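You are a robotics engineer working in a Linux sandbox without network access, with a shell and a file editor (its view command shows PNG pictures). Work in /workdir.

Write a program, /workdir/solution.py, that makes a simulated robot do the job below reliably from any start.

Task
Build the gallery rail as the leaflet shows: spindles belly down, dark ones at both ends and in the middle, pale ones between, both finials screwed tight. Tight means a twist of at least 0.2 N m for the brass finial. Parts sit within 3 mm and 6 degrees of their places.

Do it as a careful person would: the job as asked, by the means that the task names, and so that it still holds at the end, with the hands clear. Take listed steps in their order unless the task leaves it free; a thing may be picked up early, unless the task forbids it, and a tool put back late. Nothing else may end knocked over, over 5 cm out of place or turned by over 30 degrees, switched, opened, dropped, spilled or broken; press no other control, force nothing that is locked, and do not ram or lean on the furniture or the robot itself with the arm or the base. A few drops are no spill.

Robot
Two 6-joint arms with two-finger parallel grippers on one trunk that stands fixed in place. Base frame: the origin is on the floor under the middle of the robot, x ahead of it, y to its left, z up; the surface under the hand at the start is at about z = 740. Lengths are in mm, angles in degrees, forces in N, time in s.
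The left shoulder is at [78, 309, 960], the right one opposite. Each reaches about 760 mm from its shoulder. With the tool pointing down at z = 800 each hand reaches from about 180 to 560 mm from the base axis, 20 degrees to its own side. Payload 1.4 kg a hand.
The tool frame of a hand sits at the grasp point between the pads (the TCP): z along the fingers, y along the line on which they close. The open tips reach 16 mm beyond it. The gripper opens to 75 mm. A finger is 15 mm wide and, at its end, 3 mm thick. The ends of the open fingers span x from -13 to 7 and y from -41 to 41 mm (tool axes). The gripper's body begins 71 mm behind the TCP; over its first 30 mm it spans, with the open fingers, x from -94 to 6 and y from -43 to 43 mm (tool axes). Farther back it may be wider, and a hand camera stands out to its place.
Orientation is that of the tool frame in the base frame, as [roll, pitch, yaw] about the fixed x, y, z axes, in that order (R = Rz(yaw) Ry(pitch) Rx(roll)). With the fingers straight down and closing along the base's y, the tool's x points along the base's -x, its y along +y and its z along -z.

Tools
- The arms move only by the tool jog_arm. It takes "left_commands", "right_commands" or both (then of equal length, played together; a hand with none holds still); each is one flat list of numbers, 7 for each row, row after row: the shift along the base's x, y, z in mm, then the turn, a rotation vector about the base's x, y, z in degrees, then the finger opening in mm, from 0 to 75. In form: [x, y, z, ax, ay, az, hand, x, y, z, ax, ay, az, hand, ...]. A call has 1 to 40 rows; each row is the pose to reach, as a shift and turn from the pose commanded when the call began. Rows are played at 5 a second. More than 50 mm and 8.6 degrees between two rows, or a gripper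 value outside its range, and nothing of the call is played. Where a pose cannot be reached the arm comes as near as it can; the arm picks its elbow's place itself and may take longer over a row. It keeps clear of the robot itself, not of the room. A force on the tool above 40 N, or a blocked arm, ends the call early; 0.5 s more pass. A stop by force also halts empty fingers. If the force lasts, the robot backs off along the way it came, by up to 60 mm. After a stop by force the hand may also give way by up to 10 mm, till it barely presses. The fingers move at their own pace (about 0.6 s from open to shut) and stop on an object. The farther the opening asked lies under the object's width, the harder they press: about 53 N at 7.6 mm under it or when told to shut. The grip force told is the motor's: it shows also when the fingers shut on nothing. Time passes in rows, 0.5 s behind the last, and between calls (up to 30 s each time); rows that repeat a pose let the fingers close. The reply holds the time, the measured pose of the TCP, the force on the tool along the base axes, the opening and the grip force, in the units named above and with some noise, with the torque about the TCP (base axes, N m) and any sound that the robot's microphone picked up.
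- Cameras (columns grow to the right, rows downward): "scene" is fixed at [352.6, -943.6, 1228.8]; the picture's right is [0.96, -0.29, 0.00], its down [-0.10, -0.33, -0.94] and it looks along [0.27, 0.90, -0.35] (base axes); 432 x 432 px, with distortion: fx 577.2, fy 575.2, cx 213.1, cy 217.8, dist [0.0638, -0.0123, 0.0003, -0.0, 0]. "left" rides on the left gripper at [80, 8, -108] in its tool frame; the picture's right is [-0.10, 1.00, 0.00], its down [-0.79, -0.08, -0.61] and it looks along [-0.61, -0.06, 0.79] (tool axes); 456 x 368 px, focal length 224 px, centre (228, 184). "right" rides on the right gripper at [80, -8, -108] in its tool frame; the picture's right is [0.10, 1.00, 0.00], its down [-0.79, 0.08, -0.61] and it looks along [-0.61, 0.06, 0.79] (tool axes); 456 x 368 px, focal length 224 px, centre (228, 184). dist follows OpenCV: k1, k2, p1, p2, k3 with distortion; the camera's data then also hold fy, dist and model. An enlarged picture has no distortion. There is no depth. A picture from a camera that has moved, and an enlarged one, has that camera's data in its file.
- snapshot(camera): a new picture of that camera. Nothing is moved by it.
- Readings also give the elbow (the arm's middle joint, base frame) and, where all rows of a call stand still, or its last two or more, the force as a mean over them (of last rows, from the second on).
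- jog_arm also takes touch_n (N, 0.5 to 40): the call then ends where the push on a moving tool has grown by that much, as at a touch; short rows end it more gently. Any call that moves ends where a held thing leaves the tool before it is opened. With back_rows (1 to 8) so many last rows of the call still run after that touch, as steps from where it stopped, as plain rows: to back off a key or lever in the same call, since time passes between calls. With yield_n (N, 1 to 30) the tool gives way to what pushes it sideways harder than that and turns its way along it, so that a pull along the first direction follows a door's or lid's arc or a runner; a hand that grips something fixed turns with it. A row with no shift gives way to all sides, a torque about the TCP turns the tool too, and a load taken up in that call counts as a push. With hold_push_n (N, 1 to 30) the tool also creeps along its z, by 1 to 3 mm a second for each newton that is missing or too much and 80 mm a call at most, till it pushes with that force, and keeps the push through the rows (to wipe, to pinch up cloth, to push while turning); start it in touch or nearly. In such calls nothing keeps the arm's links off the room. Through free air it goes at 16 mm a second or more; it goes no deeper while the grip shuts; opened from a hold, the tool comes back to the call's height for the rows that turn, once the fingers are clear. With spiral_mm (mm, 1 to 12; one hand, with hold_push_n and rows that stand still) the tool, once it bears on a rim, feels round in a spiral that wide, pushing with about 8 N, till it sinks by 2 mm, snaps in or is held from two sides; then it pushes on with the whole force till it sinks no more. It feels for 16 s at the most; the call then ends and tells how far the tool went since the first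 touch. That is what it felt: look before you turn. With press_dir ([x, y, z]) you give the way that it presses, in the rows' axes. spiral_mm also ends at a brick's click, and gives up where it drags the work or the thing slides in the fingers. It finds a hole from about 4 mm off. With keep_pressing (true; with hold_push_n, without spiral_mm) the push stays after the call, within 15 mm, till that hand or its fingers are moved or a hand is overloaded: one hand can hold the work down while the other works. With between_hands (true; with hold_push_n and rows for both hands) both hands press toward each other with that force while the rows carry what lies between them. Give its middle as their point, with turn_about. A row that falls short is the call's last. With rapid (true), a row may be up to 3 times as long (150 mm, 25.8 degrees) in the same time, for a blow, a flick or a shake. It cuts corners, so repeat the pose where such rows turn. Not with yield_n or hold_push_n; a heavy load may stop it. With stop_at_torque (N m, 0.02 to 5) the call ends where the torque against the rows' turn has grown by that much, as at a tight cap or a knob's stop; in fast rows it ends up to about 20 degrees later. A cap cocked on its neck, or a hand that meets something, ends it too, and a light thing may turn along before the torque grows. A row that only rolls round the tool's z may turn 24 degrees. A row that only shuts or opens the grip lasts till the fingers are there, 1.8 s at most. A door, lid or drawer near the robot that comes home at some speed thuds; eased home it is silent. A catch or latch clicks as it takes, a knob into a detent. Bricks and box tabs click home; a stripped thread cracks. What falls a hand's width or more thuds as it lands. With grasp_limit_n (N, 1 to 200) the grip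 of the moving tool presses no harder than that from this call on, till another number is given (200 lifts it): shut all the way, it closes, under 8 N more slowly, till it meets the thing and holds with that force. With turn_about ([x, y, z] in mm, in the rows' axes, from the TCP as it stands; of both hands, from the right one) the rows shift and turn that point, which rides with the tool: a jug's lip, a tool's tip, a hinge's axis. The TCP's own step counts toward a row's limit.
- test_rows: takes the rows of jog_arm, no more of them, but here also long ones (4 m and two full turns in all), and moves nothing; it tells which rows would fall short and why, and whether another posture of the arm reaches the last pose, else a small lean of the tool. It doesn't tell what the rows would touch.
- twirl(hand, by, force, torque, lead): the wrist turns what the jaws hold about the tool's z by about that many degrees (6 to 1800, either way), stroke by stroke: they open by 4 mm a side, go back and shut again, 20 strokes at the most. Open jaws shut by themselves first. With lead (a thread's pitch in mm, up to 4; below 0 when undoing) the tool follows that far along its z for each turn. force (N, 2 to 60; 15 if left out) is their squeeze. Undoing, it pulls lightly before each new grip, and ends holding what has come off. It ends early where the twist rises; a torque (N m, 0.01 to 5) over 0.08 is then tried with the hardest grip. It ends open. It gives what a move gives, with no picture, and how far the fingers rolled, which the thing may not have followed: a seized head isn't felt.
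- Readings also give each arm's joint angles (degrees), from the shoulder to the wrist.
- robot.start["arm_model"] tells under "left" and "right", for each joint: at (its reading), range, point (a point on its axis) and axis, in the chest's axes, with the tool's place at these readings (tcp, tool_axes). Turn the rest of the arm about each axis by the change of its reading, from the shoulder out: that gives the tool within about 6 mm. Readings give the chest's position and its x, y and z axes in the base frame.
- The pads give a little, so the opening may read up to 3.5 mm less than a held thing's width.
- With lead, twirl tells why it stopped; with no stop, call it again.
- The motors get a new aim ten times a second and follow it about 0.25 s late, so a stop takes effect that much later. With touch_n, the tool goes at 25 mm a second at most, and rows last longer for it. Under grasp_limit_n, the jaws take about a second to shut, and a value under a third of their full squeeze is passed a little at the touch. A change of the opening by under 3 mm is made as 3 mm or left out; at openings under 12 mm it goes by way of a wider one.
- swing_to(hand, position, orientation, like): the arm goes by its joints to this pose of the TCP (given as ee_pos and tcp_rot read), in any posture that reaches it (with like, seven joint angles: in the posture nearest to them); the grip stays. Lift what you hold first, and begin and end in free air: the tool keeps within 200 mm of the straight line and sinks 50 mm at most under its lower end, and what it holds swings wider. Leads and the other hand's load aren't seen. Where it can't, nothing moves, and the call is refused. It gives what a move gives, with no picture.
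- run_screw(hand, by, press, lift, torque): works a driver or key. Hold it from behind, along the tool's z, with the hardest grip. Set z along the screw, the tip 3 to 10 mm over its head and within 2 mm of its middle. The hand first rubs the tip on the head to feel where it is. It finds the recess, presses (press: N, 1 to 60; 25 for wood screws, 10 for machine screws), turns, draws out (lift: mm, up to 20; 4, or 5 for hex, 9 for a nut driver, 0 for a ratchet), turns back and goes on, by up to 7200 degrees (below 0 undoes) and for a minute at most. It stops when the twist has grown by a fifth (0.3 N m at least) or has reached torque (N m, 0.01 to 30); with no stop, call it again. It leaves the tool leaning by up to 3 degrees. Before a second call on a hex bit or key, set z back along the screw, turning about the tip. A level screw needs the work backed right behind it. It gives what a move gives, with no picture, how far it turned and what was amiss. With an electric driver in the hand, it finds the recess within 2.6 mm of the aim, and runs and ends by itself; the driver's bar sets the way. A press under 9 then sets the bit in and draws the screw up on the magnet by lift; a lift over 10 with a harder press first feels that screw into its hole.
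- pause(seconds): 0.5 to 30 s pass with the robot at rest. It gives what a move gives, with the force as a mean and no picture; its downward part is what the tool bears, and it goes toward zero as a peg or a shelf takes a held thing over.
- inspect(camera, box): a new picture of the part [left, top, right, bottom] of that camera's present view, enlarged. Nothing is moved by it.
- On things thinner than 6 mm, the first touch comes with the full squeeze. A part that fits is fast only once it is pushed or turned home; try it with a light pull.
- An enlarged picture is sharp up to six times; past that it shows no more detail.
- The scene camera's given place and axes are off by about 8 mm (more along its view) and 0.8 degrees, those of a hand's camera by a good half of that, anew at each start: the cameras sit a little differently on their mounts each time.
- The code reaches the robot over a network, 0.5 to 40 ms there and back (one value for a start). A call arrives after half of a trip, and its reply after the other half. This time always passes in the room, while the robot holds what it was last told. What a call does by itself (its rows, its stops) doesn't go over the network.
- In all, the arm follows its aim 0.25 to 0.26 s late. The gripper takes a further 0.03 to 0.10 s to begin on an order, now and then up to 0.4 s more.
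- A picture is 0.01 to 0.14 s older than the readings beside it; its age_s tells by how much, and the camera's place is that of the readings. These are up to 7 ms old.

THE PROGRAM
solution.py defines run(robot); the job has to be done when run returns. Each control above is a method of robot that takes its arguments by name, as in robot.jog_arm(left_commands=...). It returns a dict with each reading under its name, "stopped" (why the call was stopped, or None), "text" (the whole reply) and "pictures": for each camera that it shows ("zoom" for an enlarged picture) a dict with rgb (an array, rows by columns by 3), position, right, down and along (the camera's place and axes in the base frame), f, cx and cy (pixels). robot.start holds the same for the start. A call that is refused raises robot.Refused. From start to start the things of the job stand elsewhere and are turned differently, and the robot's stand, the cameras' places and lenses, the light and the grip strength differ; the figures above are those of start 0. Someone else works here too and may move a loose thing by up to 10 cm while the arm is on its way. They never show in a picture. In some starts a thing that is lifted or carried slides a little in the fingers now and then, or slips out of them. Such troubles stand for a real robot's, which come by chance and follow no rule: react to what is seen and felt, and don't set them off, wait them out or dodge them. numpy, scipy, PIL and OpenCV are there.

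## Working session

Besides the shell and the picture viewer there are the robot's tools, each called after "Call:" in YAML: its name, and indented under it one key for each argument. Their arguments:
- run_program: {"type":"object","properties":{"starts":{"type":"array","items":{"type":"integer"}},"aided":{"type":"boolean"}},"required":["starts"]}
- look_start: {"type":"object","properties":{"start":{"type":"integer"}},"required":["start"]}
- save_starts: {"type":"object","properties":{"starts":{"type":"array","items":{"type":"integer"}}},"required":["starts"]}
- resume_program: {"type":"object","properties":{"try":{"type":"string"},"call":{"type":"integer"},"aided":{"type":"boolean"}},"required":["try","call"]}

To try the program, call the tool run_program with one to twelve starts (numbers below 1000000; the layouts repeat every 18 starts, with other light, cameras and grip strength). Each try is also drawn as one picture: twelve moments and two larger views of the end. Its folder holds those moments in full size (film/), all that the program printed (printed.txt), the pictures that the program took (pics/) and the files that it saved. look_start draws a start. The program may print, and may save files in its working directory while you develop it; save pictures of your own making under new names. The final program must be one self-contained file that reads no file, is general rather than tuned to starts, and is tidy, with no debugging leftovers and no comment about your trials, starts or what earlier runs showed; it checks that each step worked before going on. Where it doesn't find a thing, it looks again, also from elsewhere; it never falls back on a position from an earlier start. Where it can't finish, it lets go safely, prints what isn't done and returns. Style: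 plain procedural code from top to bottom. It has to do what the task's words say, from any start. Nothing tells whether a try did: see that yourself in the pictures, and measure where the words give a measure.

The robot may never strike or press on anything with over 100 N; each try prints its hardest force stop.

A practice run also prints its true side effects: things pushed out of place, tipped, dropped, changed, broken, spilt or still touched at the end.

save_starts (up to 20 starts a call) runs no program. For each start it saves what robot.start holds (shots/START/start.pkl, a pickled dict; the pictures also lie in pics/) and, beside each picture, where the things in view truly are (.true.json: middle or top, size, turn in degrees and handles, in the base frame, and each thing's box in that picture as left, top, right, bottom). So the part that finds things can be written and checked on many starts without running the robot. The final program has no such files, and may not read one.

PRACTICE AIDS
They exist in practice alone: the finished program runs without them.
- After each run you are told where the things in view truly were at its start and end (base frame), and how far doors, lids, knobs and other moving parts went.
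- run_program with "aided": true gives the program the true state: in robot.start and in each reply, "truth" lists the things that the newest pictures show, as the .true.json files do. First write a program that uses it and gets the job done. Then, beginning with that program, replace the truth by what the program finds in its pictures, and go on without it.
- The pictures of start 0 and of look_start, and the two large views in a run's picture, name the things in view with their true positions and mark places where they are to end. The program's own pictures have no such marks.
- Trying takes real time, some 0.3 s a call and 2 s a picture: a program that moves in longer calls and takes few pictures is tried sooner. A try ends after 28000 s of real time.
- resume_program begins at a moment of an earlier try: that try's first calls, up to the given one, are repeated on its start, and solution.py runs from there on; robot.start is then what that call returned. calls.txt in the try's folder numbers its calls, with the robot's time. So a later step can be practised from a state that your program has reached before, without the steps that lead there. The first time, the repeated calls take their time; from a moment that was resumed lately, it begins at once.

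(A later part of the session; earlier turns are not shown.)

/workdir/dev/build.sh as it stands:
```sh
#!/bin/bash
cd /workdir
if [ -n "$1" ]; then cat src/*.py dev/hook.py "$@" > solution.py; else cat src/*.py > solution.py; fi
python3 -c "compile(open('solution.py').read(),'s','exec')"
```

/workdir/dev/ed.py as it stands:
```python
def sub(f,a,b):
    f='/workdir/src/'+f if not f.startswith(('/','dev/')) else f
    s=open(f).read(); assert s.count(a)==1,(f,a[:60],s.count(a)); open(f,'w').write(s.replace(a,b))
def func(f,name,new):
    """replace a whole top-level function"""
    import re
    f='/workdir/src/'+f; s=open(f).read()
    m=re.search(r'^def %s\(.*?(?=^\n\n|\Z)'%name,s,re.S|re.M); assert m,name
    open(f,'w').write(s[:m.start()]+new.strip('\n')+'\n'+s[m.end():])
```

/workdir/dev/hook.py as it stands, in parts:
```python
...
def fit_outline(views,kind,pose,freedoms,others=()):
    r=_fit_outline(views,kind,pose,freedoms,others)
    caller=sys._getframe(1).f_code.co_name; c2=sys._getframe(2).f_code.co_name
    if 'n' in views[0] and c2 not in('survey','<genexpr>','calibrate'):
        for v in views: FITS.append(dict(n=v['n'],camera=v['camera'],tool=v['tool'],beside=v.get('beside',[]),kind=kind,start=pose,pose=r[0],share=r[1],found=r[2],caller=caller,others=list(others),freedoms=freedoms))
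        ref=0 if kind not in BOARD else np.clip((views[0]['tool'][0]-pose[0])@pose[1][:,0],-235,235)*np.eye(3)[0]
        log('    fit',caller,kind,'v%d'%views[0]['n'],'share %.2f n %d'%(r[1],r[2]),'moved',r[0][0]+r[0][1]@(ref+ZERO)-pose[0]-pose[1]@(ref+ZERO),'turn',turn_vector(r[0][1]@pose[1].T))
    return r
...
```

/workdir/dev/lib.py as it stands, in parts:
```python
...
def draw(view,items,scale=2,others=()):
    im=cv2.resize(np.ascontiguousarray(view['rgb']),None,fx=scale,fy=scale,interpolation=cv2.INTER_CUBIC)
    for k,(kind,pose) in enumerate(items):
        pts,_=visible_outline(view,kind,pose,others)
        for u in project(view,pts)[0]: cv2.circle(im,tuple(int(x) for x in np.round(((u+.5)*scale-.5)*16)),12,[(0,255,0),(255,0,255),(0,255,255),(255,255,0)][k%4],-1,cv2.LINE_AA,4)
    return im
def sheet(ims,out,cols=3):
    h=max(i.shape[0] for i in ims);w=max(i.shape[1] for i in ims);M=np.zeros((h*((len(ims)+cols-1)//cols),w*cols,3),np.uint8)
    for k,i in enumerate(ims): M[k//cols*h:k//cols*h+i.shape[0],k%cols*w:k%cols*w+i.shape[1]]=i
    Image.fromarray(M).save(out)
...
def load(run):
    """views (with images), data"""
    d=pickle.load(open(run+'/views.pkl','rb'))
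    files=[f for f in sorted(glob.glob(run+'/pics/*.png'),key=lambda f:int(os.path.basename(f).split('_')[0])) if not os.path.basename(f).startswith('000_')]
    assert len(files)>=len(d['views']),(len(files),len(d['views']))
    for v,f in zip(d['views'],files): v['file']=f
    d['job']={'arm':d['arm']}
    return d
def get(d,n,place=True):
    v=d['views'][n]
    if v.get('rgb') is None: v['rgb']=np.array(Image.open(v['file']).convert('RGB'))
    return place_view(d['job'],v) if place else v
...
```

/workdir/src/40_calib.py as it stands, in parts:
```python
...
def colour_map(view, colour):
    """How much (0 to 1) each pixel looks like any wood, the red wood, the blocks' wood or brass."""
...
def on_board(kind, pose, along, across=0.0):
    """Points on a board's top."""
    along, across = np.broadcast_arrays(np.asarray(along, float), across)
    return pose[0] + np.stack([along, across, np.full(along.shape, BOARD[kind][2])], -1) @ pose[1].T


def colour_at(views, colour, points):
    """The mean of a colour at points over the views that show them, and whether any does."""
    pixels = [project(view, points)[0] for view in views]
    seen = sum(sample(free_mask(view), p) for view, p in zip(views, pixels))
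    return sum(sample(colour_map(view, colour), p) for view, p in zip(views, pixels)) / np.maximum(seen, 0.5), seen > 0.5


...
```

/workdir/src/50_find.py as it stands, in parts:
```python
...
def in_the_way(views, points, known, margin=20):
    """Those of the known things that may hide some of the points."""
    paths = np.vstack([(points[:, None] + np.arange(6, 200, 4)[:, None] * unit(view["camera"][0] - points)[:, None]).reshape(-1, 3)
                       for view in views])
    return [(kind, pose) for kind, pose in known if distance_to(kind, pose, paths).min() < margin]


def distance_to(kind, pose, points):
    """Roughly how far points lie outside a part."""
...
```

View /workdir/runs/033_start7/film.png

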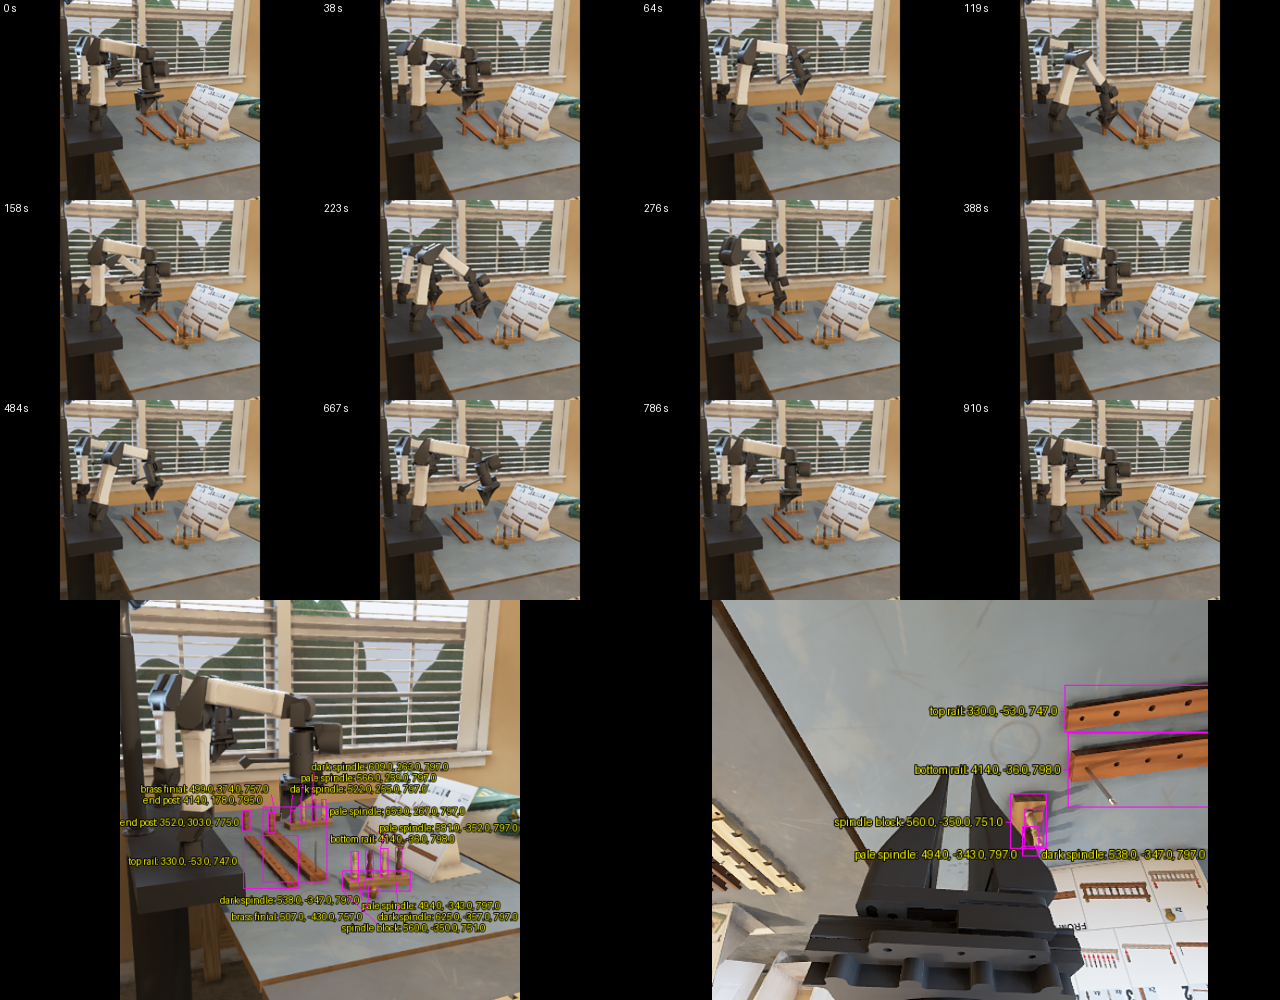

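```bash
cd /workdir && cat dev/fits.py dev/lib.py dev/refit.py
```

```text
exec(open('dev/lib.py').read())
run=glob.glob('runs/%s*'%sys.argv[1])[0]; d=load(run); ims=[]
scale=float(os.environ.get('S',1.3))
for n in map(int,sys.argv[2:]):
    v=get(d,n,False); im=cv2.resize(np.ascontiguousarray(v['rgb']),None,fx=scale,fy=scale,interpolation=cv2.INTER_CUBIC)
    if not os.environ.get('RAW'):
      for k,f in enumerate(x for x in d['fits'] if x['n']==n):
        v=dict(v,camera=f['camera'],tool=f['tool'],beside=f['beside']); v.pop('free',0)
        pts,_=visible_outline(v,f['kind'],f['pose'],f['others'])
        for u in project(v,pts)[0]: cv2.circle(im,tuple(int(x) for x in np.round(((u+.5)*scale-.5)*16)),12,[(0,255,0),(255,0,255),(0,255,255),(255,255,0)][k%4],-1,cv2.LINE_AA,4)
    ims.append(label(im,n))
sheet(ims,'out/fits.png',int(os.environ.get('C',3)))
import glob,pickle,sys,time
for _f in sorted(glob.glob('/workdir/src/*.py')): exec(compile(open(_f).read(),_f,'exec'))
from PIL import Image
np.set_printoptions(precision=2,suppress=True,linewidth=170)
def draw(view,items,scale=2,others=()):
    im=cv2.resize(np.ascontiguousarray(view['rgb']),None,fx=scale,fy=scale,interpolation=cv2.INTER_CUBIC)
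    for k,(kind,pose) in enumerate(items):
        pts,_=visible_outline(view,kind,pose,others)
        for u in project(view,pts)[0]: cv2.circle(im,tuple(int(x) for x in np.round(((u+.5)*scale-.5)*16)),12,[(0,255,0),(255,0,255),(0,255,255),(255,255,0)][k%4],-1,cv2.LINE_AA,4)
    return im
def sheet(ims,out,cols=3):
    h=max(i.shape[0] for i in ims);w=max(i.shape[1] for i in ims);M=np.zeros((h*((len(ims)+cols-1)//cols),w*cols,3),np.uint8)
    for k,i in enumerate(ims): M[k//cols*h:k//cols*h+i.shape[0],k%cols*w:k%cols*w+i.shape[1]]=i
    Image.fromarray(M).save(out)
import json,os
def load(run):
    """views (with images), data"""
    d=pickle.load(open(run+'/views.pkl','rb'))
    files=[f for f in sorted(glob.glob(run+'/pics/*.png'),key=lambda f:int(os.path.basename(f).split('_')[0])) if not os.path.basename(f).startswith('000_')]
    assert len(files)>=len(d['views']),(len(files),len(d['views']))
    for v,f in zip(d['views'],files): v['file']=f
    d['job']={'arm':d['arm']}
    return d
def get(d,n,place=True):
    v=d['views'][n]
    if v.get('rgb') is None: v['rgb']=np.array(Image.open(v['file']).convert('RGB'))
    return place_view(d['job'],v) if place else v
def label(im,t):
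    im=np.ascontiguousarray(im); cv2.putText(im,str(t),(3,14),0,.5,(255,255,0),1,cv2.LINE_AA); return im
def truth(start):
    things={}
    for f in glob.glob('/workdir/shots/%d/pics/*.true.json'%(start%18)):
        for t in json.load(open(f))['things']: things[t['name'],tuple(t['centre'])]=t
    return list(things.values())
def true_pose(t):
    c=np.array(t['centre'],float); n=t['name']
    if 'rail' in n: return n.split()[0],board_pose([c[0],c[1],t['yaw']%180])
    if 'block' in n: return 'block',board_pose([c[0],c[1],wrap(t['yaw']+90,180)])
    kind=n.split()[-1]
    if kind not in PROFILE: return None,None
    h=PROFILE[kind][-1][0]
    R=np.eye(3) if t['tilt']<45 else yawed(t['yaw'])@turn([0,90,0])
    return kind,(c-R[:,2]*h/2,R)
def start_of(run): return int(run.rstrip('/').split('start')[-1])
def load_cal(run):
    d=load(run); c=pickle.load(open(run+'/cal.pkl','rb')); d['arm']=d['job']['arm']=c['arm']; d['places']=c['places']
    a=np.mean([c['places'][k][2]-c['P'][k][2] for k in c['P']]); R=yawed(a)
    sh=np.mean([np.r_[c['places'][k][:2],0]-R@np.r_[c['P'][k][:2],0] for k in c['P']],0)
    d['things']=[(t['name'],k,compose((sh,R),p)) for t in truth(start_of(run)) for k,p in [true_pose(t)] if k]
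    return d
exec(open('dev/lib.py').read())
def logged(run):
    d=load(run); out=[]; prev=None
    for f in d['fits']:
        v=dict(get(d,f['n'],False),camera=f['camera'],tool=f['tool'],beside=f['beside']); v.pop('free',0)
        if prev is not None and prev['pose'] is f['pose']: out[-1][0].append(v)
        else: out.append(([v],f))
        prev=f
    return out
def new_tensor(view, blur):
    if ("edges", blur) not in view:
        sharp, soft = (cv2.GaussianBlur(view["rgb"].astype(np.float32), (0, 0), s) for s in (blur, blur + 3))
        mix = np.array([[1.6, 2, 1 / 3], [0, -2, 1 / 3], [-1.6, 0, 1 / 3]], np.float32)
        dx, dy = ((cv2.Scharr(sharp, -1, *way, scale=(blur + 0.5) / 32) / (soft + 20)) @ mix for way in ((1, 0), (0, 1)))
        view["edges", blur] = np.dstack([(dx * dx).sum(2), (dx * dy).sum(2), (dy * dy).sum(2)])
    return view["edges", blur]
if __name__=='__main__':
    L=logged(glob.glob('runs/%s*'%sys.argv[1])[0]); old=edge_tensor
    prof={}
    for views,f in L:
        res=[]
        for name,fn in (('old',old),('new',new_tensor)):
            edge_tensor=fn; vs=[dict(v) for v in views]
            pose,share,found=fit_outline(vs,f['kind'],f['start'],f['freedoms'],f['others']); res.append('%s %.2f %s'%(name,share,(pose[0]-f['pose'][0]).round(2)))
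            if f['kind'] in PROFILE:
                for v in vs:
                    pts,nn=visible_outline(v,f['kind'],pose,f['others']); px,dep=project(v,pts); off,q=edge_offsets(v,px,nn,4)
                    loc=(pts-pose[0])@pose[1]; ax=project(v,along_axis(pose,loc[:,2]))[0]; outw=(unit(px-ax)*nn).sum(1); ok=(q>.4)&(abs(outw)>.6)
                    prof.setdefault((name,f['kind']),[]).append(np.c_[loc[:,2],off*np.sign(outw)*dep/v['f']][ok])
        print(f['caller'],f['kind'],f['n'],*res)
    for k in sorted(prof):
        a=np.vstack(prof[k]); print(k,' '.join('%d:%.2f'%(h,np.median(a[m,1])) for h in range(0,96,4) for m in [(a[:,0]>=h)&(a[:,0]<h+4)] if m.sum()>8))
```

```bash
cd /workdir && python3 - <<'E'
import re
s=open('dev/hook.py').read()
s=s.replace("""    if 'n' in views[0] and c2 not in('survey','<genexpr>','calibrate'):""","""    stack=[f.name for f in traceback.extract_stack()]
    if 'n' in views[0] and not {'survey','calibrate'}&set(stack):""")
open('dev/hook.py','w').write(s)
E
cat > dev/lg.sh <<'E'
#!/bin/bash
# lg.sh RUN [from] [to] : log lines by robot time, without bulk
f=$(ls -d /workdir/runs/$1* | head -1)/out.txt
awk -v a=${2:-0} -v b=${3:-99999} '{t=$0; sub(/^\[ */,"",t); t=t+0; if($0 !~ /^\[/ || (t>=a && t<=b)) print}' $f | grep -v "  thing" | cut -c1-${W:-220}
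E
chmod +x dev/lg.sh; dev/lg.sh 033 225 262 | grep -v "fit fit_resting.* v\(1\|2\|3\|4\|5\)\?[0-9] "; grep -n TROUBLE runs/033_start7/out.txt | head -3; grep -n "resting find_in" runs/033_start7/out.txt | head -20
```

```text
[  226 c178 v70]     creep 2 True 7 0.3,-1.4,11.5 -0.4,0.2,6.0 -0.2,-0.1,5.6 0.2,0.2,4.1 0.2,0.1,4.1 0.8,0.1,2.7 0.2,-0.1,0.9 lag 1.3
[  228 c179 v70]     fingers {'left': 0} [(array([325.4, 459.6, 796.9]), array([ 0.2,  0.5, -0.1]), 21.3, 54.8)]
[  229 c181 v70]     ease_up -1.6,-0.9,0.3 -2.2,-0.6,3.6
[  236 c186 v72]     fit sight rod v70 share 0.72 n 92 moved [ 0.01 -0.13  0.03] turn [0. 0. 0.]
[  236 c186 v72]     fit sight rod v71 share 0.87 n 53 moved [-1.77  0.63 -0.03] turn [0. 0. 0.]
[  236 c186 v72]     fit fit_load post v70 share 0.92 n 289 moved [-2.85  0.58  0.63] turn [ 0.05  0.28 -0.  ]
[  245 c197 v72]     creep 5 True 12 -2.5,-0.7,20.9 -1.3,-0.9,16.5 -0.0,-1.0,10.1 -0.1,-0.0,8.5 -0.1,-0.0,8.2 0.1,-0.0,7.0 0.7,0.9,5.9 -0.7,1.3,4.9 -0.6,1.2,4.4 -1.1,1.4,3.1 -0.6,0.9,2.4 0.2,0.3,2.9 lag 0.5
[  245 c199 v74]     fit sight rod v72 share 0.90 n 81 moved [-0.18 -0.64  0.03] turn [0. 0. 0.]
[  245 c199 v74]     fit sight rod v73 share 0.88 n 45 moved [-1.59  0.59  0.02] turn [0. 0. 0.]
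[  245 c199 v74]     fit fit_load post v72 share 0.93 n 291 moved [-0.11  0.05  0.13] turn [-0.05 -0.11  0.  ]
[  259 c218 v74]     creep -5 True 20 0.3,0.8,3.0 0.4,0.6,2.9 0.1,-0.2,2.9 0.5,-0.4,2.2 0.4,-0.4,2.2 1.0,-0.9,1.8 -0.5,-0.1,0.1 0.2,-0.7,-0.2 0.2,-0.6,-0.2 0.2,-0.6,-0.2 0.5,0.4,-0.4 -0.5,1.0,-1.6 -0.7,0.4,-1.6 -0.3,0.3,
201:[  279 c241 v76] TROUBLE a post doesn't stand in its seat @ fit_part < build < run < run < <module> < _run_code
286:[  364 c306 v108] TROUBLE the place for a post can't be made out @ sight < set_in < fit_part < build < run < run
355:[  428 c357 v138] TROUBLE the place for a post can't be made out @ sight < set_in < fit_part < build < run < run
24:[   97 c91 v60]     resting find_in_seats post red fit 0.00
25:[   97 c91 v60]     resting find_in_seats post red fit 0.00
59:[   97 c91 v60]     resting find_in_seats finial brass fit 0.00
61:[   97 c91 v60]     resting find_in_seats finial brass fit 0.00
223:[  336 c288 v104]     resting find_in_seats post red fit 0.00
224:[  336 c288 v104]     resting find_in_seats post red fit 0.00
304:[  420 c353 v136]     resting find_in_seats post red fit 0.00
305:[  420 c353 v136]     resting find_in_seats post red fit 0.00
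373:[  484 c404 v166]     resting find_in_seats post red fit 0.00
374:[  484 c404 v166]     resting find_in_seats post red fit 0.00
440:[  549 c455 v196]     resting find_in_seats post red fit 0.00
441:[  549 c455 v196]     resting find_in_seats post red fit 0.00
509:[  614 c506 v226]     resting find_in_seats post red fit 0.00
510:[  614 c506 v226]     resting find_in_seats post red fit 0.00
576:[  679 c557 v256]     resting find_in_seats post red fit 0.00
577:[  679 c557 v256]     resting find_in_seats post red fit 0.00
644:[  744 c608 v286]     resting find_in_seats post red fit 0.00
645:[  744 c608 v286]     resting find_in_seats post red fit 0.00
714:[  809 c659 v316]     resting find_in_seats post red fit 0.00
715:[  809 c659 v316]     resting find_in_seats post red fit 0.00
```

```bash
cd /workdir && python3 - <<'E'
exec(open('dev/ed.py').read())
sub('50_find.py','''    """Those of the known things that may hide some of the points."""''','''    """Those of the known things, save the thin rods, that may hide some of the points."""''')
sub('50_find.py','''for kind, pose in known if distance_to(kind, pose, paths).min() < margin]''','''for kind, pose in known if kind != "rod" and distance_to(kind, pose, paths).min() < margin]''')
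E
dev/build.sh dev/full.py
```

```text
(no output)
```

Call:
run_program:
  starts: [7,4]

```text
start 7: the program ran to its end; ended at 2008 s after 1623 calls; force stops 0; side effects: none; picture: runs/034_start7/film.png
truly, at the start (base frame, mm): bottom rail middle [599.0, -46.0, 798.0], turned -96.0 degrees; top rail middle [435.0, -55.0, 747.0], turned -89.0 degrees; end post middle [505.0, 189.0, 775.0], turned -50.0 degrees; end post middle [365.0, -156.0, 775.0], turned 176.0 degrees; dark spindle middle [522.0, 255.0, 797.0], turned -85.0 degrees; pale spindle middle [566.0, 259.0, 797.0], turned -85.0 degrees; pale spindle middle [581.0, -352.0, 797.0], turned -96.0 degrees; dark spindle middle [538.0, -347.0, 797.0], turned -96.0 degrees; dark spindle middle [609.0, 263.0, 797.0], turned -85.0 degrees; pale spindle middle [494.0, -343.0, 797.0], turned -96.0 degrees; pale spindle middle [653.0, 267.0, 797.0], turned -85.0 degrees; dark spindle middle [625.0, -357.0, 797.0], turned -96.0 degrees; brass finial middle [499.0, 374.0, 757.0], turned -56.0 degrees; brass finial middle [507.0, -430.0, 757.0], turned -89.0 degrees; spindle block middle [588.0, 261.0, 751.0], turned -85.0 degrees; spindle block middle [560.0, -350.0, 751.0], turned -96.0 degrees
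truly, at the end (base frame, mm): bottom rail middle [264.0, -95.0, 798.0], turned -108.0 degrees; top rail middle [264.0, -96.0, 837.0], turned -108.0 degrees; end post middle [330.0, 109.0, 795.0], turned -54.0 degrees; end post middle [199.0, -299.0, 795.0], turned 140.0 degrees; dark spindle middle [315.0, 64.0, 795.0], turned -122.0 degrees; dark spindle middle [213.0, -254.0, 795.0], turned -119.0 degrees; brass finial middle [329.0, 110.0, 861.0], turned 65.0 degrees; brass finial middle [507.0, -430.0, 757.0], turned -89.0 degrees; spindle block middle [557.0, -350.0, 751.0], turned -96.0 degrees
Looking again: the bottom rail isn't where it was.
Looking again: a finial doesn't get tight.
Looking again: a finial doesn't get tight.
Looking again: a finial doesn't get tight.
Looking again: a finial doesn't get tight.
Looking again: a finial doesn't get tight.
Looking again: a finial doesn't get tight.
Looking again: the top rail isn't where it was.
Looking again: the top rail is missing.
Looking again: the top rail is missing.
Not done: 1 finial(s) not set, a finial not tight.

start 4: the program ran to its end; ended at 2068 s after 1653 calls; force stops 0; side effects: none; picture: runs/034_start4/film.png
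truly, at the start (base frame, mm): bottom rail middle [541.0, -85.0, 798.0], turned -82.0 degrees; top rail middle [412.0, -76.0, 747.0], turned -82.0 degrees; end post middle [561.0, 291.0, 775.0], turned 78.0 degrees; end post middle [341.0, -504.0, 775.0], turned -78.0 degrees; dark spindle middle [509.0, 199.0, 797.0], turned -86.0 degrees; pale spindle middle [552.0, 203.0, 797.0], turned -86.0 degrees; pale spindle middle [555.0, -402.0, 797.0], turned -91.0 degrees; dark spindle middle [511.0, -401.0, 797.0], turned -91.0 degrees; dark spindle middle [596.0, 206.0, 797.0], turned -86.0 degrees; pale spindle middle [467.0, -401.0, 797.0], turned -91.0 degrees; pale spindle middle [640.0, 209.0, 797.0], turned -86.0 degrees; dark spindle middle [599.0, -402.0, 797.0], turned -91.0 degrees; brass finial middle [478.0, 341.0, 757.0], turned -91.0 degrees; brass finial middle [511.0, -472.0, 757.0], turned -116.0 degrees; spindle block middle [533.0, -401.0, 751.0], turned -91.0 degrees; spindle block middle [574.0, 204.0, 751.0], turned -86.0 degrees
truly, at the end (base frame, mm): bottom rail middle [428.0, -90.0, 798.0], turned -96.0 degrees; top rail middle [428.0, -90.0, 837.0], turned -96.0 degrees; end post middle [451.0, 124.0, 795.0], turned 41.0 degrees; end post middle [406.0, -304.0, 795.0], turned -54.0 degrees; dark spindle middle [446.0, 76.0, 795.0], turned -107.0 degrees; pale spindle middle [441.0, 29.0, 795.0], turned -120.0 degrees; pale spindle middle [421.0, -161.0, 795.0], turned -66.0 degrees; dark spindle middle [411.0, -256.0, 795.0], turned -84.0 degrees; dark spindle middle [431.0, -66.0, 795.0], turned -123.0 degrees; pale spindle middle [416.0, -209.0, 795.0], turned -65.0 degrees; pale spindle middle [436.0, -19.0, 795.0], turned -137.0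 degrees; dark spindle middle [426.0, -114.0, 795.0], turned -53.0 degrees; brass finial middle [451.0, 124.0, 861.0], turned 25.0 degrees; brass finial middle [406.0, -303.0, 861.0], turned 40.0 degrees; spindle block middle [530.0, -402.0, 751.0], turned -90.0 degrees
Looking again: the turning of a finial was stopped.
Looking again: a finial isn't where it was.
Looking again: the turning of a finial was stopped.
Looking again: a finial isn't where it was.
Looking again: a finial is missing.
Looking again: a finial is missing.
Looking again: a finial is missing.
Looking again: a finial is missing.
Looking again: the turning of a finial was stopped.
Looking again: a finial isn't where it was.
Not done: 2 finial(s) not set.
```

```bash
cd /workdir; for r in 034_start7 034_start4; do echo == $r; grep -n "TROUBLE\|CHECKPOINT" runs/$r/out.txt | cut -c1-130 | head -24; done
```

```text
== 034_start7
29:[   97 c91 v60] CHECKPOINT stock 91
51:[  192 c147 v65] TROUBLE the bottom rail isn't where it was @ look_at_rail < locate_rail < draw_near < build < run < run
78:[  249 c194 v93] CHECKPOINT round 194
86:[  284 c217 v97] CHECKPOINT drawn 217
109:[  340 c279 v105] CHECKPOINT post 279
132:[  418 c356 v113] CHECKPOINT post 356
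155:[  473 c415 v121] CHECKPOINT spindle 415
178:[  526 c473 v129] CHECKPOINT spindle 473
201:[  584 c536 v137] CHECKPOINT spindle 536
224:[  644 c600 v145] CHECKPOINT spindle 600
247:[  689 c648 v153] CHECKPOINT spindle 648
270:[  745 c711 v161] CHECKPOINT spindle 711
293:[  795 c764 v169] CHECKPOINT spindle 764
316:[  846 c817 v177] CHECKPOINT spindle 817
330:[  892 c866 v183] CHECKPOINT top 866
353:[  940 c918 v191] CHECKPOINT finial 918
445:[ 1413 c1124 v193] TROUBLE a finial doesn't get tight @ screw_down < build < run < run < <module> < _run_code
469:[ 1471 c1171 v221] CHECKPOINT round 1171
476:[ 1496 c1195 v223] TROUBLE a finial doesn't get tight @ screw_down < build < run < run < <module> < _run_code
501:[ 1557 c1244 v251] CHECKPOINT round 1244
508:[ 1582 c1267 v253] TROUBLE a finial doesn't get tight @ screw_down < build < run < run < <module> < _run_code
532:[ 1639 c1314 v281] CHECKPOINT round 1314
539:[ 1664 c1337 v283] TROUBLE a finial doesn't get tight @ screw_down < build < run < run < <module> < _run_code
563:[ 1721 c1384 v311] CHECKPOINT round 1384
== 034_start4
29:[   96 c91 v60] CHECKPOINT stock 91
37:[  136 c114 v64] CHECKPOINT drawn 114
60:[  189 c174 v72] CHECKPOINT post 174
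83:[  250 c245 v80] CHECKPOINT post 245
106:[  299 c296 v88] CHECKPOINT spindle 296
129:[  349 c351 v96] CHECKPOINT spindle 351
152:[  399 c404 v104] CHECKPOINT spindle 404
178:[  450 c460 v112] CHECKPOINT spindle 460
201:[  504 c520 v120] CHECKPOINT spindle 520
224:[  555 c577 v128] CHECKPOINT spindle 577
247:[  602 c629 v136] CHECKPOINT spindle 629
270:[  658 c690 v144] CHECKPOINT spindle 690
284:[  714 c755 v150] CHECKPOINT top 755
307:[  756 c800 v158] CHECKPOINT finial 800
370:[ 1046 c916 v160] TROUBLE the turning of a finial was stopped @ screw_down < build < run < run < <module> < _run_code
394:[ 1105 c963 v188] CHECKPOINT round 963
400:[ 1125 c979 v190] TROUBLE a finial isn't where it was @ look_again < screw_down < build < run < run < <module>
426:[ 1183 c1026 v218] CHECKPOINT round 1026
449:[ 1233 c1079 v226] CHECKPOINT finial 1079
515:[ 1560 c1249 v228] TROUBLE the turning of a finial was stopped @ screw_down < build < run < run < <module> < _run_code
539:[ 1616 c1296 v256] CHECKPOINT round 1296
545:[ 1639 c1313 v258] TROUBLE a finial isn't where it was @ look_again < screw_down < build < run < run < <module>
570:[ 1693 c1359 v286] CHECKPOINT round 1359
571:[ 1693 c1359 v286] TROUBLE a finial is missing @ next_part < fit_part < build < run < run < <module>
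```

```bash
cd /workdir && W=200 dev/lg.sh 034_start4 756 1046 | grep -v "fingers" ; W=200 dev/lg.sh 034_start4 780 860 | grep "fingers"
```

```text
[  756 c800 v158]     fit fit_resting finial v156 share 0.74 n 117 moved [-0.86 -0.84  0.  ] turn [0. 0. 0.]
[  756 c800 v158]     resting <genexpr> finial brass fit 0.74
[  756 c800 v158]     fit fit_resting finial v157 share 0.54 n 73 moved [-2.44 -0.23  0.  ] turn [0. 0. 0.]
[  756 c800 v158]     resting <genexpr> finial brass fit 0.26
[  756 c800 v158] CHECKPOINT finial 800
[  764 c803 v159]     fit look_at_rail top v158 share 0.70 n 170 moved [-2.73 -0.4   0.  ] turn [ 0.    0.   -0.21]
[  770 c811 v159]     creep 2 True 9 1.7,1.8,34.2 1.2,1.0,29.6 -0.7,-0.5,22.2 1.2,-0.0,15.2 0.1,-0.1,8.4 0.2,-0.1,6.4 -0.6,-0.2,3.9 -0.9,-0.3,2.9 -0.2,-0.3,0.9 lag 0.1
[  775 c814 v160]     fit fit_resting finial v159 share 0.63 n 88 moved [-1.7  -0.12  0.  ] turn [0. 0. 0.]
[  775 c814 v160]     resting look_again finial brass fit 0.59
[  781 c822 v160]     creep 2 True 9 2.9,1.3,37.9 0.7,1.1,31.6 0.6,0.8,26.1 0.1,-0.3,19.1 -0.2,0.0,11.6 0.1,-0.1,6.9 -0.2,-0.1,5.5 -0.3,-0.1,4.5 -0.4,0.1,1.9 lag 6.7
[  789 c824 v160]     roll -7.5  miss [ 0.9 -0.   3.1] centre [427.7 104.2 868. ] yaw -104.9 T 0.02
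[  806 c829 v160]     roll -7.5  miss [1.2 0.9 3. ] centre [428.3 103.8 868. ] yaw -104.7 T 0.08
[  821 c834 v160]     roll -7.5  miss [1.  0.8 2.5] centre [428.9 104.3 868. ] yaw -104.6 T 0.05
[  837 c839 v160]     roll -7.5  miss [1.3 0.7 2.6] centre [429.4 104.8 868. ] yaw -104.5 T 0.06
[  852 c844 v160]     roll -7.5  miss [1.3 0.4 2.4] centre [429.9 104.9 868. ] yaw -104.7 T 0.05
[  866 c849 v160]     roll -7.5  miss [0.1 0.7 2.6] centre [430.4 105.  868. ] yaw -104.7 T 0.05
[  881 c854 v160]     roll -7.5  miss [1.  0.5 2.7] centre [430.2 105.2 868. ] yaw -104.4 T 0.05
[  897 c859 v160]     roll -7.5  miss [1.4 0.8 2.4] centre [430.8 105.3 868. ] yaw -104.6 T 0.05
[  912 c864 v160]     roll -7.5  miss [ 0.7 -0.3  2.7] centre [431.4 105.7 868. ] yaw -104.7 T 0.07
[  928 c869 v160]     roll -7.5  miss [ 0.4 -0.1  2.2] centre [431.9 105.9 868. ] yaw -104.6 T 0.02
[  943 c874 v160]     roll -7.5  miss [1.2 0.2 2.7] centre [431.8 105.9 868. ] yaw -104.7 T 0.05
[  959 c879 v160]     roll -7.5  miss [ 0.5 -0.3  2.8] centre [432.3 106.  868. ] yaw -104.7 T 0.03
[  976 c884 v160]     roll -7.5  miss [0.6 0.1 2.6] centre [432.6 106.2 868. ] yaw -104.0 T 0.05
[  984 c889 v160]    < jog_arm stopped in row 14 (left hand): the torque grew by the amount asked; the commanded pose is now the measured one stopped in row 14 (left hand): the torque grew by the amou
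[  991 c889 v160]     roll -7.5 stop miss [ 0.3 -0.6  2.3] centre [432.8 106.4 868. ] yaw -25.4 T -0.03
[ 1012 c897 v160]     roll -1.5  miss [ 3.1 -0.8 -0.4] centre [432.8 106.4 870. ] yaw 3.2 T 0.4
[ 1020 c904 v160]    < jog_arm stopped in row 3 (left hand): the torque grew by the amount asked; the commanded pose is now the measured one stopped in row 3 (left hand): the torque grew by the amount
[ 1021 c904 v160]     roll -7.5 stop miss [-0.8 -2.2  0.1] centre [434.4 106.1 868. ] yaw 57.8 T -0.07
[ 1036 c911 v160]     roll -1.5  miss [ 4.8  0.2 -2.8] centre [434.4 106.1 870. ] yaw 5.4 T 0.53
[ 1041 c916 v160]    < jog_arm stopped in row 21 (left hand): the held thing left the tool; the commanded pose is now the measured one stopped in row 21 (left hand): the held thing left the tool; the 
[ 1046 c916 v160]     roll -7.5 stop miss [ 10.  -15.3  -0.6] centre [436.8 105.9 868. ] yaw -81.4 T -0.01
[ 1046 c916 v160] TROUBLE the turning of a finial was stopped @ screw_down < build < run < run < <module> < _run_code
[  782 c823 v160]     fingers {'left': 0} [(array([427.3, 104.2, 871.9]), array([ 0.8, -0.9, -0.7]), 24.8, 58.2)]
[  791 c826 v160]     fingers {'left': 40.0} [(array([428.2, 104.3, 871. ]), array([ 0.3, -0.1,  1.2]), 39.8, 0.1)]
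[  798 c828 v160]     fingers {'left': 0} [(array([428. , 104.1, 871. ]), array([ 0.3, -0.1,  0.2]), 24.8, 58.9)]
[  808 c831 v160]     fingers {'left': 40.0} [(array([429.4, 104.7, 870.9]), array([-0.2,  0.7, -0.2]), 39.8, 0.1)]
[  814 c833 v160]     fingers {'left': 0} [(array([428.7, 104.3, 870.9]), array([0.2, 0.2, 0.2]), 24.8, 58.8)]
[  823 c836 v160]     fingers {'left': 40.0} [(array([429.9, 105.2, 870.6]), array([ 0.8, -0.6,  2.2]), 39.8, 0.0)]
[  829 c838 v160]     fingers {'left': 0} [(array([429.1, 104.2, 871.4]), array([ 0. ,  0. , -0.2]), 24.8, 58.8)]
[  838 c841 v160]     fingers {'left': 40.0} [(array([430.7, 105.7, 870.7]), array([0.4, 0.2, 1.1]), 39.7, 0.1)]
[  845 c843 v160]     fingers {'left': 0} [(array([429.1, 104.8, 870.6]), array([ 0.4, -0.1,  0.2]), 24.8, 59.0)]
[  854 c846 v160]     fingers {'left': 40.0} [(array([430.4, 105.7, 870.2]), array([ 1.5, -0.5,  2.7]), 39.8, 0.0)]
```

```bash
cd /workdir && W=200 dev/lg.sh 034_start7 940 1413 | grep -v "fingers" ; W=200 dev/lg.sh 034_start7 136 193 
```

```text
[  940 c918 v191]     fit fit_resting finial v189 share 0.72 n 118 moved [-0.89  1.14  0.  ] turn [0. 0. 0.]
[  940 c918 v191]     resting <genexpr> finial brass fit 0.76
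[  940 c918 v191]     fit fit_resting finial v190 share 0.46 n 63 moved [-1.64  0.22  0.  ] turn [0. 0. 0.]
[  940 c918 v191]     resting <genexpr> finial brass fit 0.17
[  940 c918 v191] CHECKPOINT finial 918
[  947 c921 v192]     fit look_at_rail top v191 share 0.81 n 191 moved [-6.91  6.1   0.  ] turn [ 0.    0.   -0.74]
[  954 c930 v192]     creep 2 True 10 3.0,-5.7,36.8 5.3,-4.0,32.4 3.1,-2.2,24.4 0.7,-0.6,16.1 -0.3,-0.5,9.9 0.9,0.0,5.9 -0.3,0.3,4.4 -0.3,0.1,3.8 0.3,0.4,2.9 -0.4,0.3,1.8 lag 3.1
[  958 c933 v193]     fit fit_resting finial v192 share 0.59 n 86 moved [-1.88  5.71  0.  ] turn [0. 0. 0.]
[  958 c933 v193]     resting look_again finial brass fit 0.62
[  964 c941 v193]     creep 2 True 9 -1.7,-3.3,33.0 2.3,-4.1,28.2 0.6,-2.8,20.8 0.3,-1.1,14.3 0.7,0.8,8.6 0.3,0.8,5.6 0.4,0.9,4.0 0.6,0.4,2.6 -0.7,0.3,1.2 lag 2.7
[  971 c943 v193]     roll -7.5  miss [-0.3  0.2  2.3] centre [428.9 181.  868. ] yaw -104.6 T 0.03
[  988 c950 v193]     roll -7.5  miss [0.7 0.2 0.5] centre [428.5 181.2 868. ] yaw -104.1 T 0.08
[ 1005 c956 v193]     roll -7.5  miss [ 0.2  0.6 -1. ] centre [429.1 181.2 868. ] yaw -104.4 T 0.06
[ 1024 c963 v193]     roll -7.5  miss [ 0.2 -0.6  0.4] centre [429.  181.6 868. ] yaw -104.4 T 0.03
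[ 1040 c970 v193]     roll -7.5  miss [ 0.4  1.3 -0.2] centre [429.6 181.7 868. ] yaw -104.4 T 0.11
[ 1055 c975 v193]     roll -7.5  miss [ 0.4  1.1 -1. ] centre [429.9 182.5 868. ] yaw -104.1 T 0.12
[ 1070 c981 v193]     roll -7.5  miss [-0.8 -1.  -0.9] centre [429.8 182.6 868. ] yaw -104.6 T 0.06
[ 1088 c987 v193]     roll -7.5  miss [0.  1.6 0.2] centre [429.4 182.3 868. ] yaw -104.3 T 0.11
[ 1105 c993 v193]     roll -7.5  miss [ 0.   0.5 -0.7] centre [429.4 183.  868. ] yaw -104.0 T 0.04
[ 1124 c1000 v193]     roll -7.5  miss [-0.4  0.9 -0.1] centre [429.2 182.9 868. ] yaw -104.6 T 0.03
[ 1141 c1006 v193]     roll -7.5  miss [-0.5  0.4 -1.2] centre [428.7 183.3 868. ] yaw -104.3 T 0.05
[ 1159 c1013 v193]     roll -7.5  miss [-0.4  0.3  1.4] centre [428.  183.4 868. ] yaw -104.6 T 0.05
[ 1178 c1021 v193]     roll -7.5  miss [ 0.5 -0.4  2.3] centre [427.9 183.6 868. ] yaw -104.4 T 0.11
[ 1189 c1030 v193]    < jog_arm stopped in row 13 (left hand): the torque grew by the amount asked; the commanded pose is now the measured one stopped in row 13 (left hand): the torque grew by the amo
[ 1195 c1030 v193]     roll -7.5 stop miss [-0.5 -0.1  1.2] centre [428.7 183.5 868. ] yaw -24.0 T -0.06
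[ 1214 c1039 v193]     roll -1.5  miss [ 3.  -0.  -1.7] centre [428.7 183.5 870. ] yaw 3.4 T 0.35
[ 1225 c1045 v193]     roll -7.5  miss [ 1.1 -0.5  1.9] centre [430.2 183.8 868. ] yaw -101.3 T 0.32
[ 1241 c1052 v193]     roll -7.5  miss [ 1.2 -0.1  1.1] centre [430.7 183.3 868. ] yaw -100.7 T 0.47
[ 1256 c1058 v193]     roll -7.5  miss [ 1.6 -0.1  0.8] centre [431.4 183.2 868. ] yaw -101.5 T 0.34
[ 1271 c1064 v193]     roll -7.5  miss [1.6 0.4 1. ] centre [432.  182.8 868. ] yaw -101.6 T 0.29
[ 1286 c1071 v193]     roll -7.5  miss [1.  0.1 1.4] centre [432.9 182.8 868. ] yaw -101.7 T 0.33
[ 1301 c1077 v193]     roll -7.5  miss [1.6 0.1 0.5] centre [433.4 182.9 868. ] yaw -100.9 T 0.39
[ 1316 c1083 v193]     roll -7.5  miss [1.4 0.3 2.1] centre [434.  182.7 868. ] yaw -101.5 T 0.35
[ 1331 c1090 v193]     roll -7.5  miss [ 1.5 -0.   0.8] centre [435.  182.8 868. ] yaw -101.0 T 0.44
[ 1346 c1096 v193]     roll -7.5  miss [0.6 0.2 0.8] centre [435.8 183.  868. ] yaw -100.4 T 0.45
[ 1361 c1102 v193]     roll -7.5  miss [1.1 0.6 1.4] centre [435.9 182.6 868. ] yaw -100.6 T 0.44
[ 1376 c1108 v193]     roll -7.5  miss [ 0.1 -0.4  1.7] centre [436.6 183.1 868. ] yaw -100.9 T 0.36
[ 1391 c1115 v193]     roll -7.5  miss [0.5 0.2 1.6] centre [436.6 182.8 868. ] yaw -101.0 T 0.38
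[ 1406 c1121 v193]     roll -7.5  miss [ 0.3 -0.5  1.7] centre [436.6 182.9 868. ] yaw -101.5 T 0.28
[ 1413 c1124 v193] TROUBLE a finial doesn't get tight @ screw_down < build < run < run < <module> < _run_code
[  137 c113 v62]     creep 1.5 True 7 1.3,-0.6,15.8 0.4,-0.4,9.3 0.4,0.3,6.6 -0.0,-0.5,4.9 0.2,-0.1,3.3 0.2,0.5,2.1 -0.4,-0.5,0.5 lag 1.4
[  140 c116 v62]     fingers {'right': 38.0} [(array([235. ,  -0.1, 797.5]), array([-0. , -0. , -0.2]), 38.4, 0.0)]
[  142 c117 v62] > take ('left', 'post', 'red', '[522.1 185.  796. ] yaw -15 pitch 15', '->', '[325. 460. 796.] yaw 30 pitch 15', np.float64(1.2))
[  155 c120 v63]     fit fit_resting post v62 share 0.91 n 241 moved [ 0.8  -0.26  0.  ] turn [0. 0. 0.]
[  155 c120 v63]     resting look_again post red fit 0.94
[  157 c122 v64]     fit fit_resting post v63 share 0.87 n 218 moved [-0.19  0.03  0.  ] turn [0. 0. 0.]
[  157 c122 v64]     resting look_again post red fit 0.92
[  161 c127 v64]     creep 2 True 6 1.9,1.7,13.6 -0.0,0.7,7.6 -0.7,0.6,5.0 -0.3,0.5,3.7 -0.0,-1.0,2.5 0.2,-1.0,1.8 lag 3.3
[  162 c128 v64]     fingers {'left': 0} [(array([522.9, 183.8, 797.8]), array([ 1. ,  0. , -0.3]), 21.3, 55.3)]
[  165 c131 v64]     ease_up -1.4,0.4,0.1 -1.3,0.3,2.1 -0.9,-0.3,4.8
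[  179 c141 v64]     creep 1.5 True 7 -0.6,0.0,16.5 0.6,0.8,9.1 -0.3,0.3,5.4 0.3,0.6,4.3 -0.2,-0.7,2.9 -0.6,-0.9,2.3 -0.7,-0.8,0.8 lag 1.1
[  182 c144 v64]     fingers {'left': 38.0} [(array([325.6, 460.2, 798.6]), array([-0.1, -0.1, -0.3]), 38.2, 0.0)]
[  192 c147 v65]     fit look_at_rail bottom v64 share 0.98 n 161 moved [1.4  0.28 0.  ] turn [ 0.    0.   -0.04]
[  192 c147 v65] TROUBLE the bottom rail isn't where it was @ look_at_rail < locate_rail < draw_near < build < run < run
```

```bash
cd /workdir && W=170 dev/lg.sh 034_start4 1047 1240 | grep -v fingers | grep -v "fit fit_rest.*spindle" | head -50; grep "thing" runs/034_start4/out.txt | sed -n '19,22p;35,37p' | cut -c1-150; cat > dev/q1.py <<'E'
exec(open('dev/lib.py').read())
d=load('runs/034_start7'); f=[f for f in d['fits'] if f['n']==64][0]
v=get(d,64,False); pose=f['pose']
print(colour_at([v],'red',on_board('bottom',pose,np.array([[228],[262]]),[-8,0,8])))
d4=load('runs/034_start4')
ims=[draw(v,[('bottom',pose)],1),np.dstack([colour_map(v,'red')*255]*3).astype(np.uint8)]
for n in (188,189): 
    w=get(d4,n,False); ims.append(draw(w,[(f['kind'],f['pose']) for f in d4['fits'] if f['n']==n]+[(f['kind'],f['start']) for f in d4['fits'] if f['n']==n],1))
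sheet(ims,'out/fits.png',2)
E
python3 dev/q1.py
```

```text
[ 1105 c963 v188]     resting survey bottom red fit 0.83
[ 1105 c963 v188]     resting survey block tan fit 0.95
[ 1105 c963 v188]     resting survey block tan fit 0.96
[ 1105 c963 v188]     resting survey finial brass fit 0.82
[ 1105 c963 v188] CHECKPOINT round 963
[ 1112 c965 v189]     fit look_at_rail top v188 share 0.88 n 212 moved [0.47 6.75 0.  ] turn [0.   0.   0.04]
[ 1120 c976 v189]     creep 2 True 12 -3.1,-0.2,33.3 0.3,-0.2,30.8 -0.3,-0.2,23.7 0.4,-1.1,16.0 0.0,-0.9,9.4 1.1,-0.9,6.7 0.2,0.3,3.9 0.3,0.3,3.1 0.4,0.2,2.3 -1.2,0.1,0.3
[ 1125 c979 v190]     fit fit_resting finial v189 share 0.39 n 55 moved [-1.01  6.03  0.  ] turn [0. 0. 0.]
[ 1125 c979 v190]     resting look_again finial brass fit 0.43
[ 1125 c979 v190] TROUBLE a finial isn't where it was @ look_again < screw_down < build < run < run < <module>
[ 1183 c1026 v218]     resting survey bottom red fit 0.79
[ 1183 c1026 v218]     resting survey block tan fit 0.91
[ 1183 c1026 v218]     resting survey block tan fit 0.91
[ 1183 c1026 v218]     resting survey finial brass fit 0.82
[ 1183 c1026 v218]     resting find_in_seats finial brass fit 0.46
[ 1183 c1026 v218]     resting find_in_seats finial brass fit 0.00
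[ 1183 c1026 v218] CHECKPOINT round 1026
[ 1183 c1026 v218] > take ('right', 'finial', 'brass', '[ 499.5 -474.4  763. ] yaw -15 pitch 15', '->', '[ 425.3 -317.9  873. ] yaw -0 pitch 15', np.float64(1.0))
[ 1189 c1028 v219]     fit fit_resting finial v218 share 0.81 n 116 moved [-0.84 -0.57  0.  ] turn [0. 0. 0.]
[ 1189 c1028 v219]     resting look_again finial brass fit 0.80
[ 1191 c1030 v220]     fit fit_resting finial v219 share 0.81 n 133 moved [0.28 0.03 0.  ] turn [0. 0. 0.]
[ 1191 c1030 v220]     resting look_again finial brass fit 0.85
[ 1195 c1035 v220]     creep 2 True 6 -0.2,4.8,13.3 -0.3,3.7,7.8 -1.6,1.2,4.8 -0.5,0.5,3.5 -0.7,0.7,2.4 0.2,0.3,1.2 lag 1.7
[ 1198 c1039 v220]     ease_up -0.6,0.1,1.1 -1.2,0.3,2.4 -0.7,-0.1,5.2
[ 1208 c1045 v222]     fit sight top v220 share 0.89 n 96 moved [ 1.07 -1.47  1.05] turn [0.   0.   0.12]
[ 1208 c1045 v222]     fit sight top v221 share 0.76 n 78 moved [-1.82 -0.31  0.22] turn [ 0.  0. -0.]
[ 1208 c1045 v222]     fit fit_load finial v220 share 0.78 n 121 moved [-0.05 -0.16  0.2 ] turn [-0.16  0.02 -0.  ]
[ 1212 c1051 v222]     creep 5 True 7 -3.3,6.1,15.8 0.0,5.7,14.8 -0.3,3.3,9.6 -0.5,0.3,8.3 0.3,-0.0,7.2 -0.9,0.0,5.5 0.1,-0.0,3.9 lag -0.0
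[ 1212 c1053 v224]     fit sight top v222 share 0.86 n 87 moved [ 0.94 -2.96  0.91] turn [ 0.    0.   -0.01]
[ 1212 c1053 v224]     fit sight top v223 share 0.71 n 70 moved [-1.85  0.05 -0.33] turn [0.   0.   0.06]
[ 1212 c1053 v224]     fit fit_load finial v222 share 0.76 n 125 moved [-0.34 -0.    0.14] turn [-0.09  0.34 -0.  ]
[ 1226 c1072 v224]     creep -2.5 True 20 -0.1,1.4,4.1 0.2,1.1,3.5 0.1,-0.4,3.6 -0.1,-0.8,2.4 -0.1,-0.8,2.4 -0.4,-0.6,2.4 -0.4,-0.5,1.6 -0.4,-0.5,1.6 -0.4,0.7,1.6 -0.8,0.
[ 1226 c1072 v224]     creep 1.5 True 1 -0.3,0.4,-0.4 lag 3.7
[ 1233 c1079 v226]     fit fit_resting finial v224 share 0.52 n 72 moved [-0.48 -3.24  0.  ] turn [0. 0. 0.]
[ 1233 c1079 v226]     resting <genexpr> finial brass fit 0.23
[ 1233 c1079 v226]     fit fit_resting finial v225 share 0.63 n 94 moved [ 1.43 -1.22  0.  ] turn [0. 0. 0.]
[ 1233 c1079 v226]     resting <genexpr> finial brass fit 0.69
[ 1233 c1079 v226] CHECKPOINT finial 1079
[ 1239 c1082 v227]     fit look_at_rail top v226 share 0.61 n 136 moved [ 0.02 -2.48  0.  ] turn [0.   0.   0.03]
[ 1041 c916 v160]    < jog_arm stopped in row 21 (left hand): the held thing left the tool; the commanded pose is now the measured one stopped in row 
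[ 1105 c963 v188]   thing bottom red (array([ 431.7, -110.7,  740. ]), 'up', 88)  
[ 1105 c963 v188]   thing top red (array([ 431.7, -110.7,  830. ]), 'up', 88)  done
[ 1105 c963 v188]   thing block tan (array([ 518.2, -404.2,  740. ]), 'up', 0)  
[ 1105 c963 v188]   thing finial brass (array([437.5, 104.2, 844. ]), 'up', 88)  done
[ 1105 c963 v188]   thing rod None (array([437.5, 104.2, 760. ]), 'up', 88)  done
[ 1105 c963 v188]   thing rod None (array([ 425.9, -325.7,  760. ]), 'up', 88)  done
(array([[0., 0., 0.],
       [0., 0., 0.]], dtype=float32), array([[ True,  True,  True],
       [ True,  True, False]]))
```

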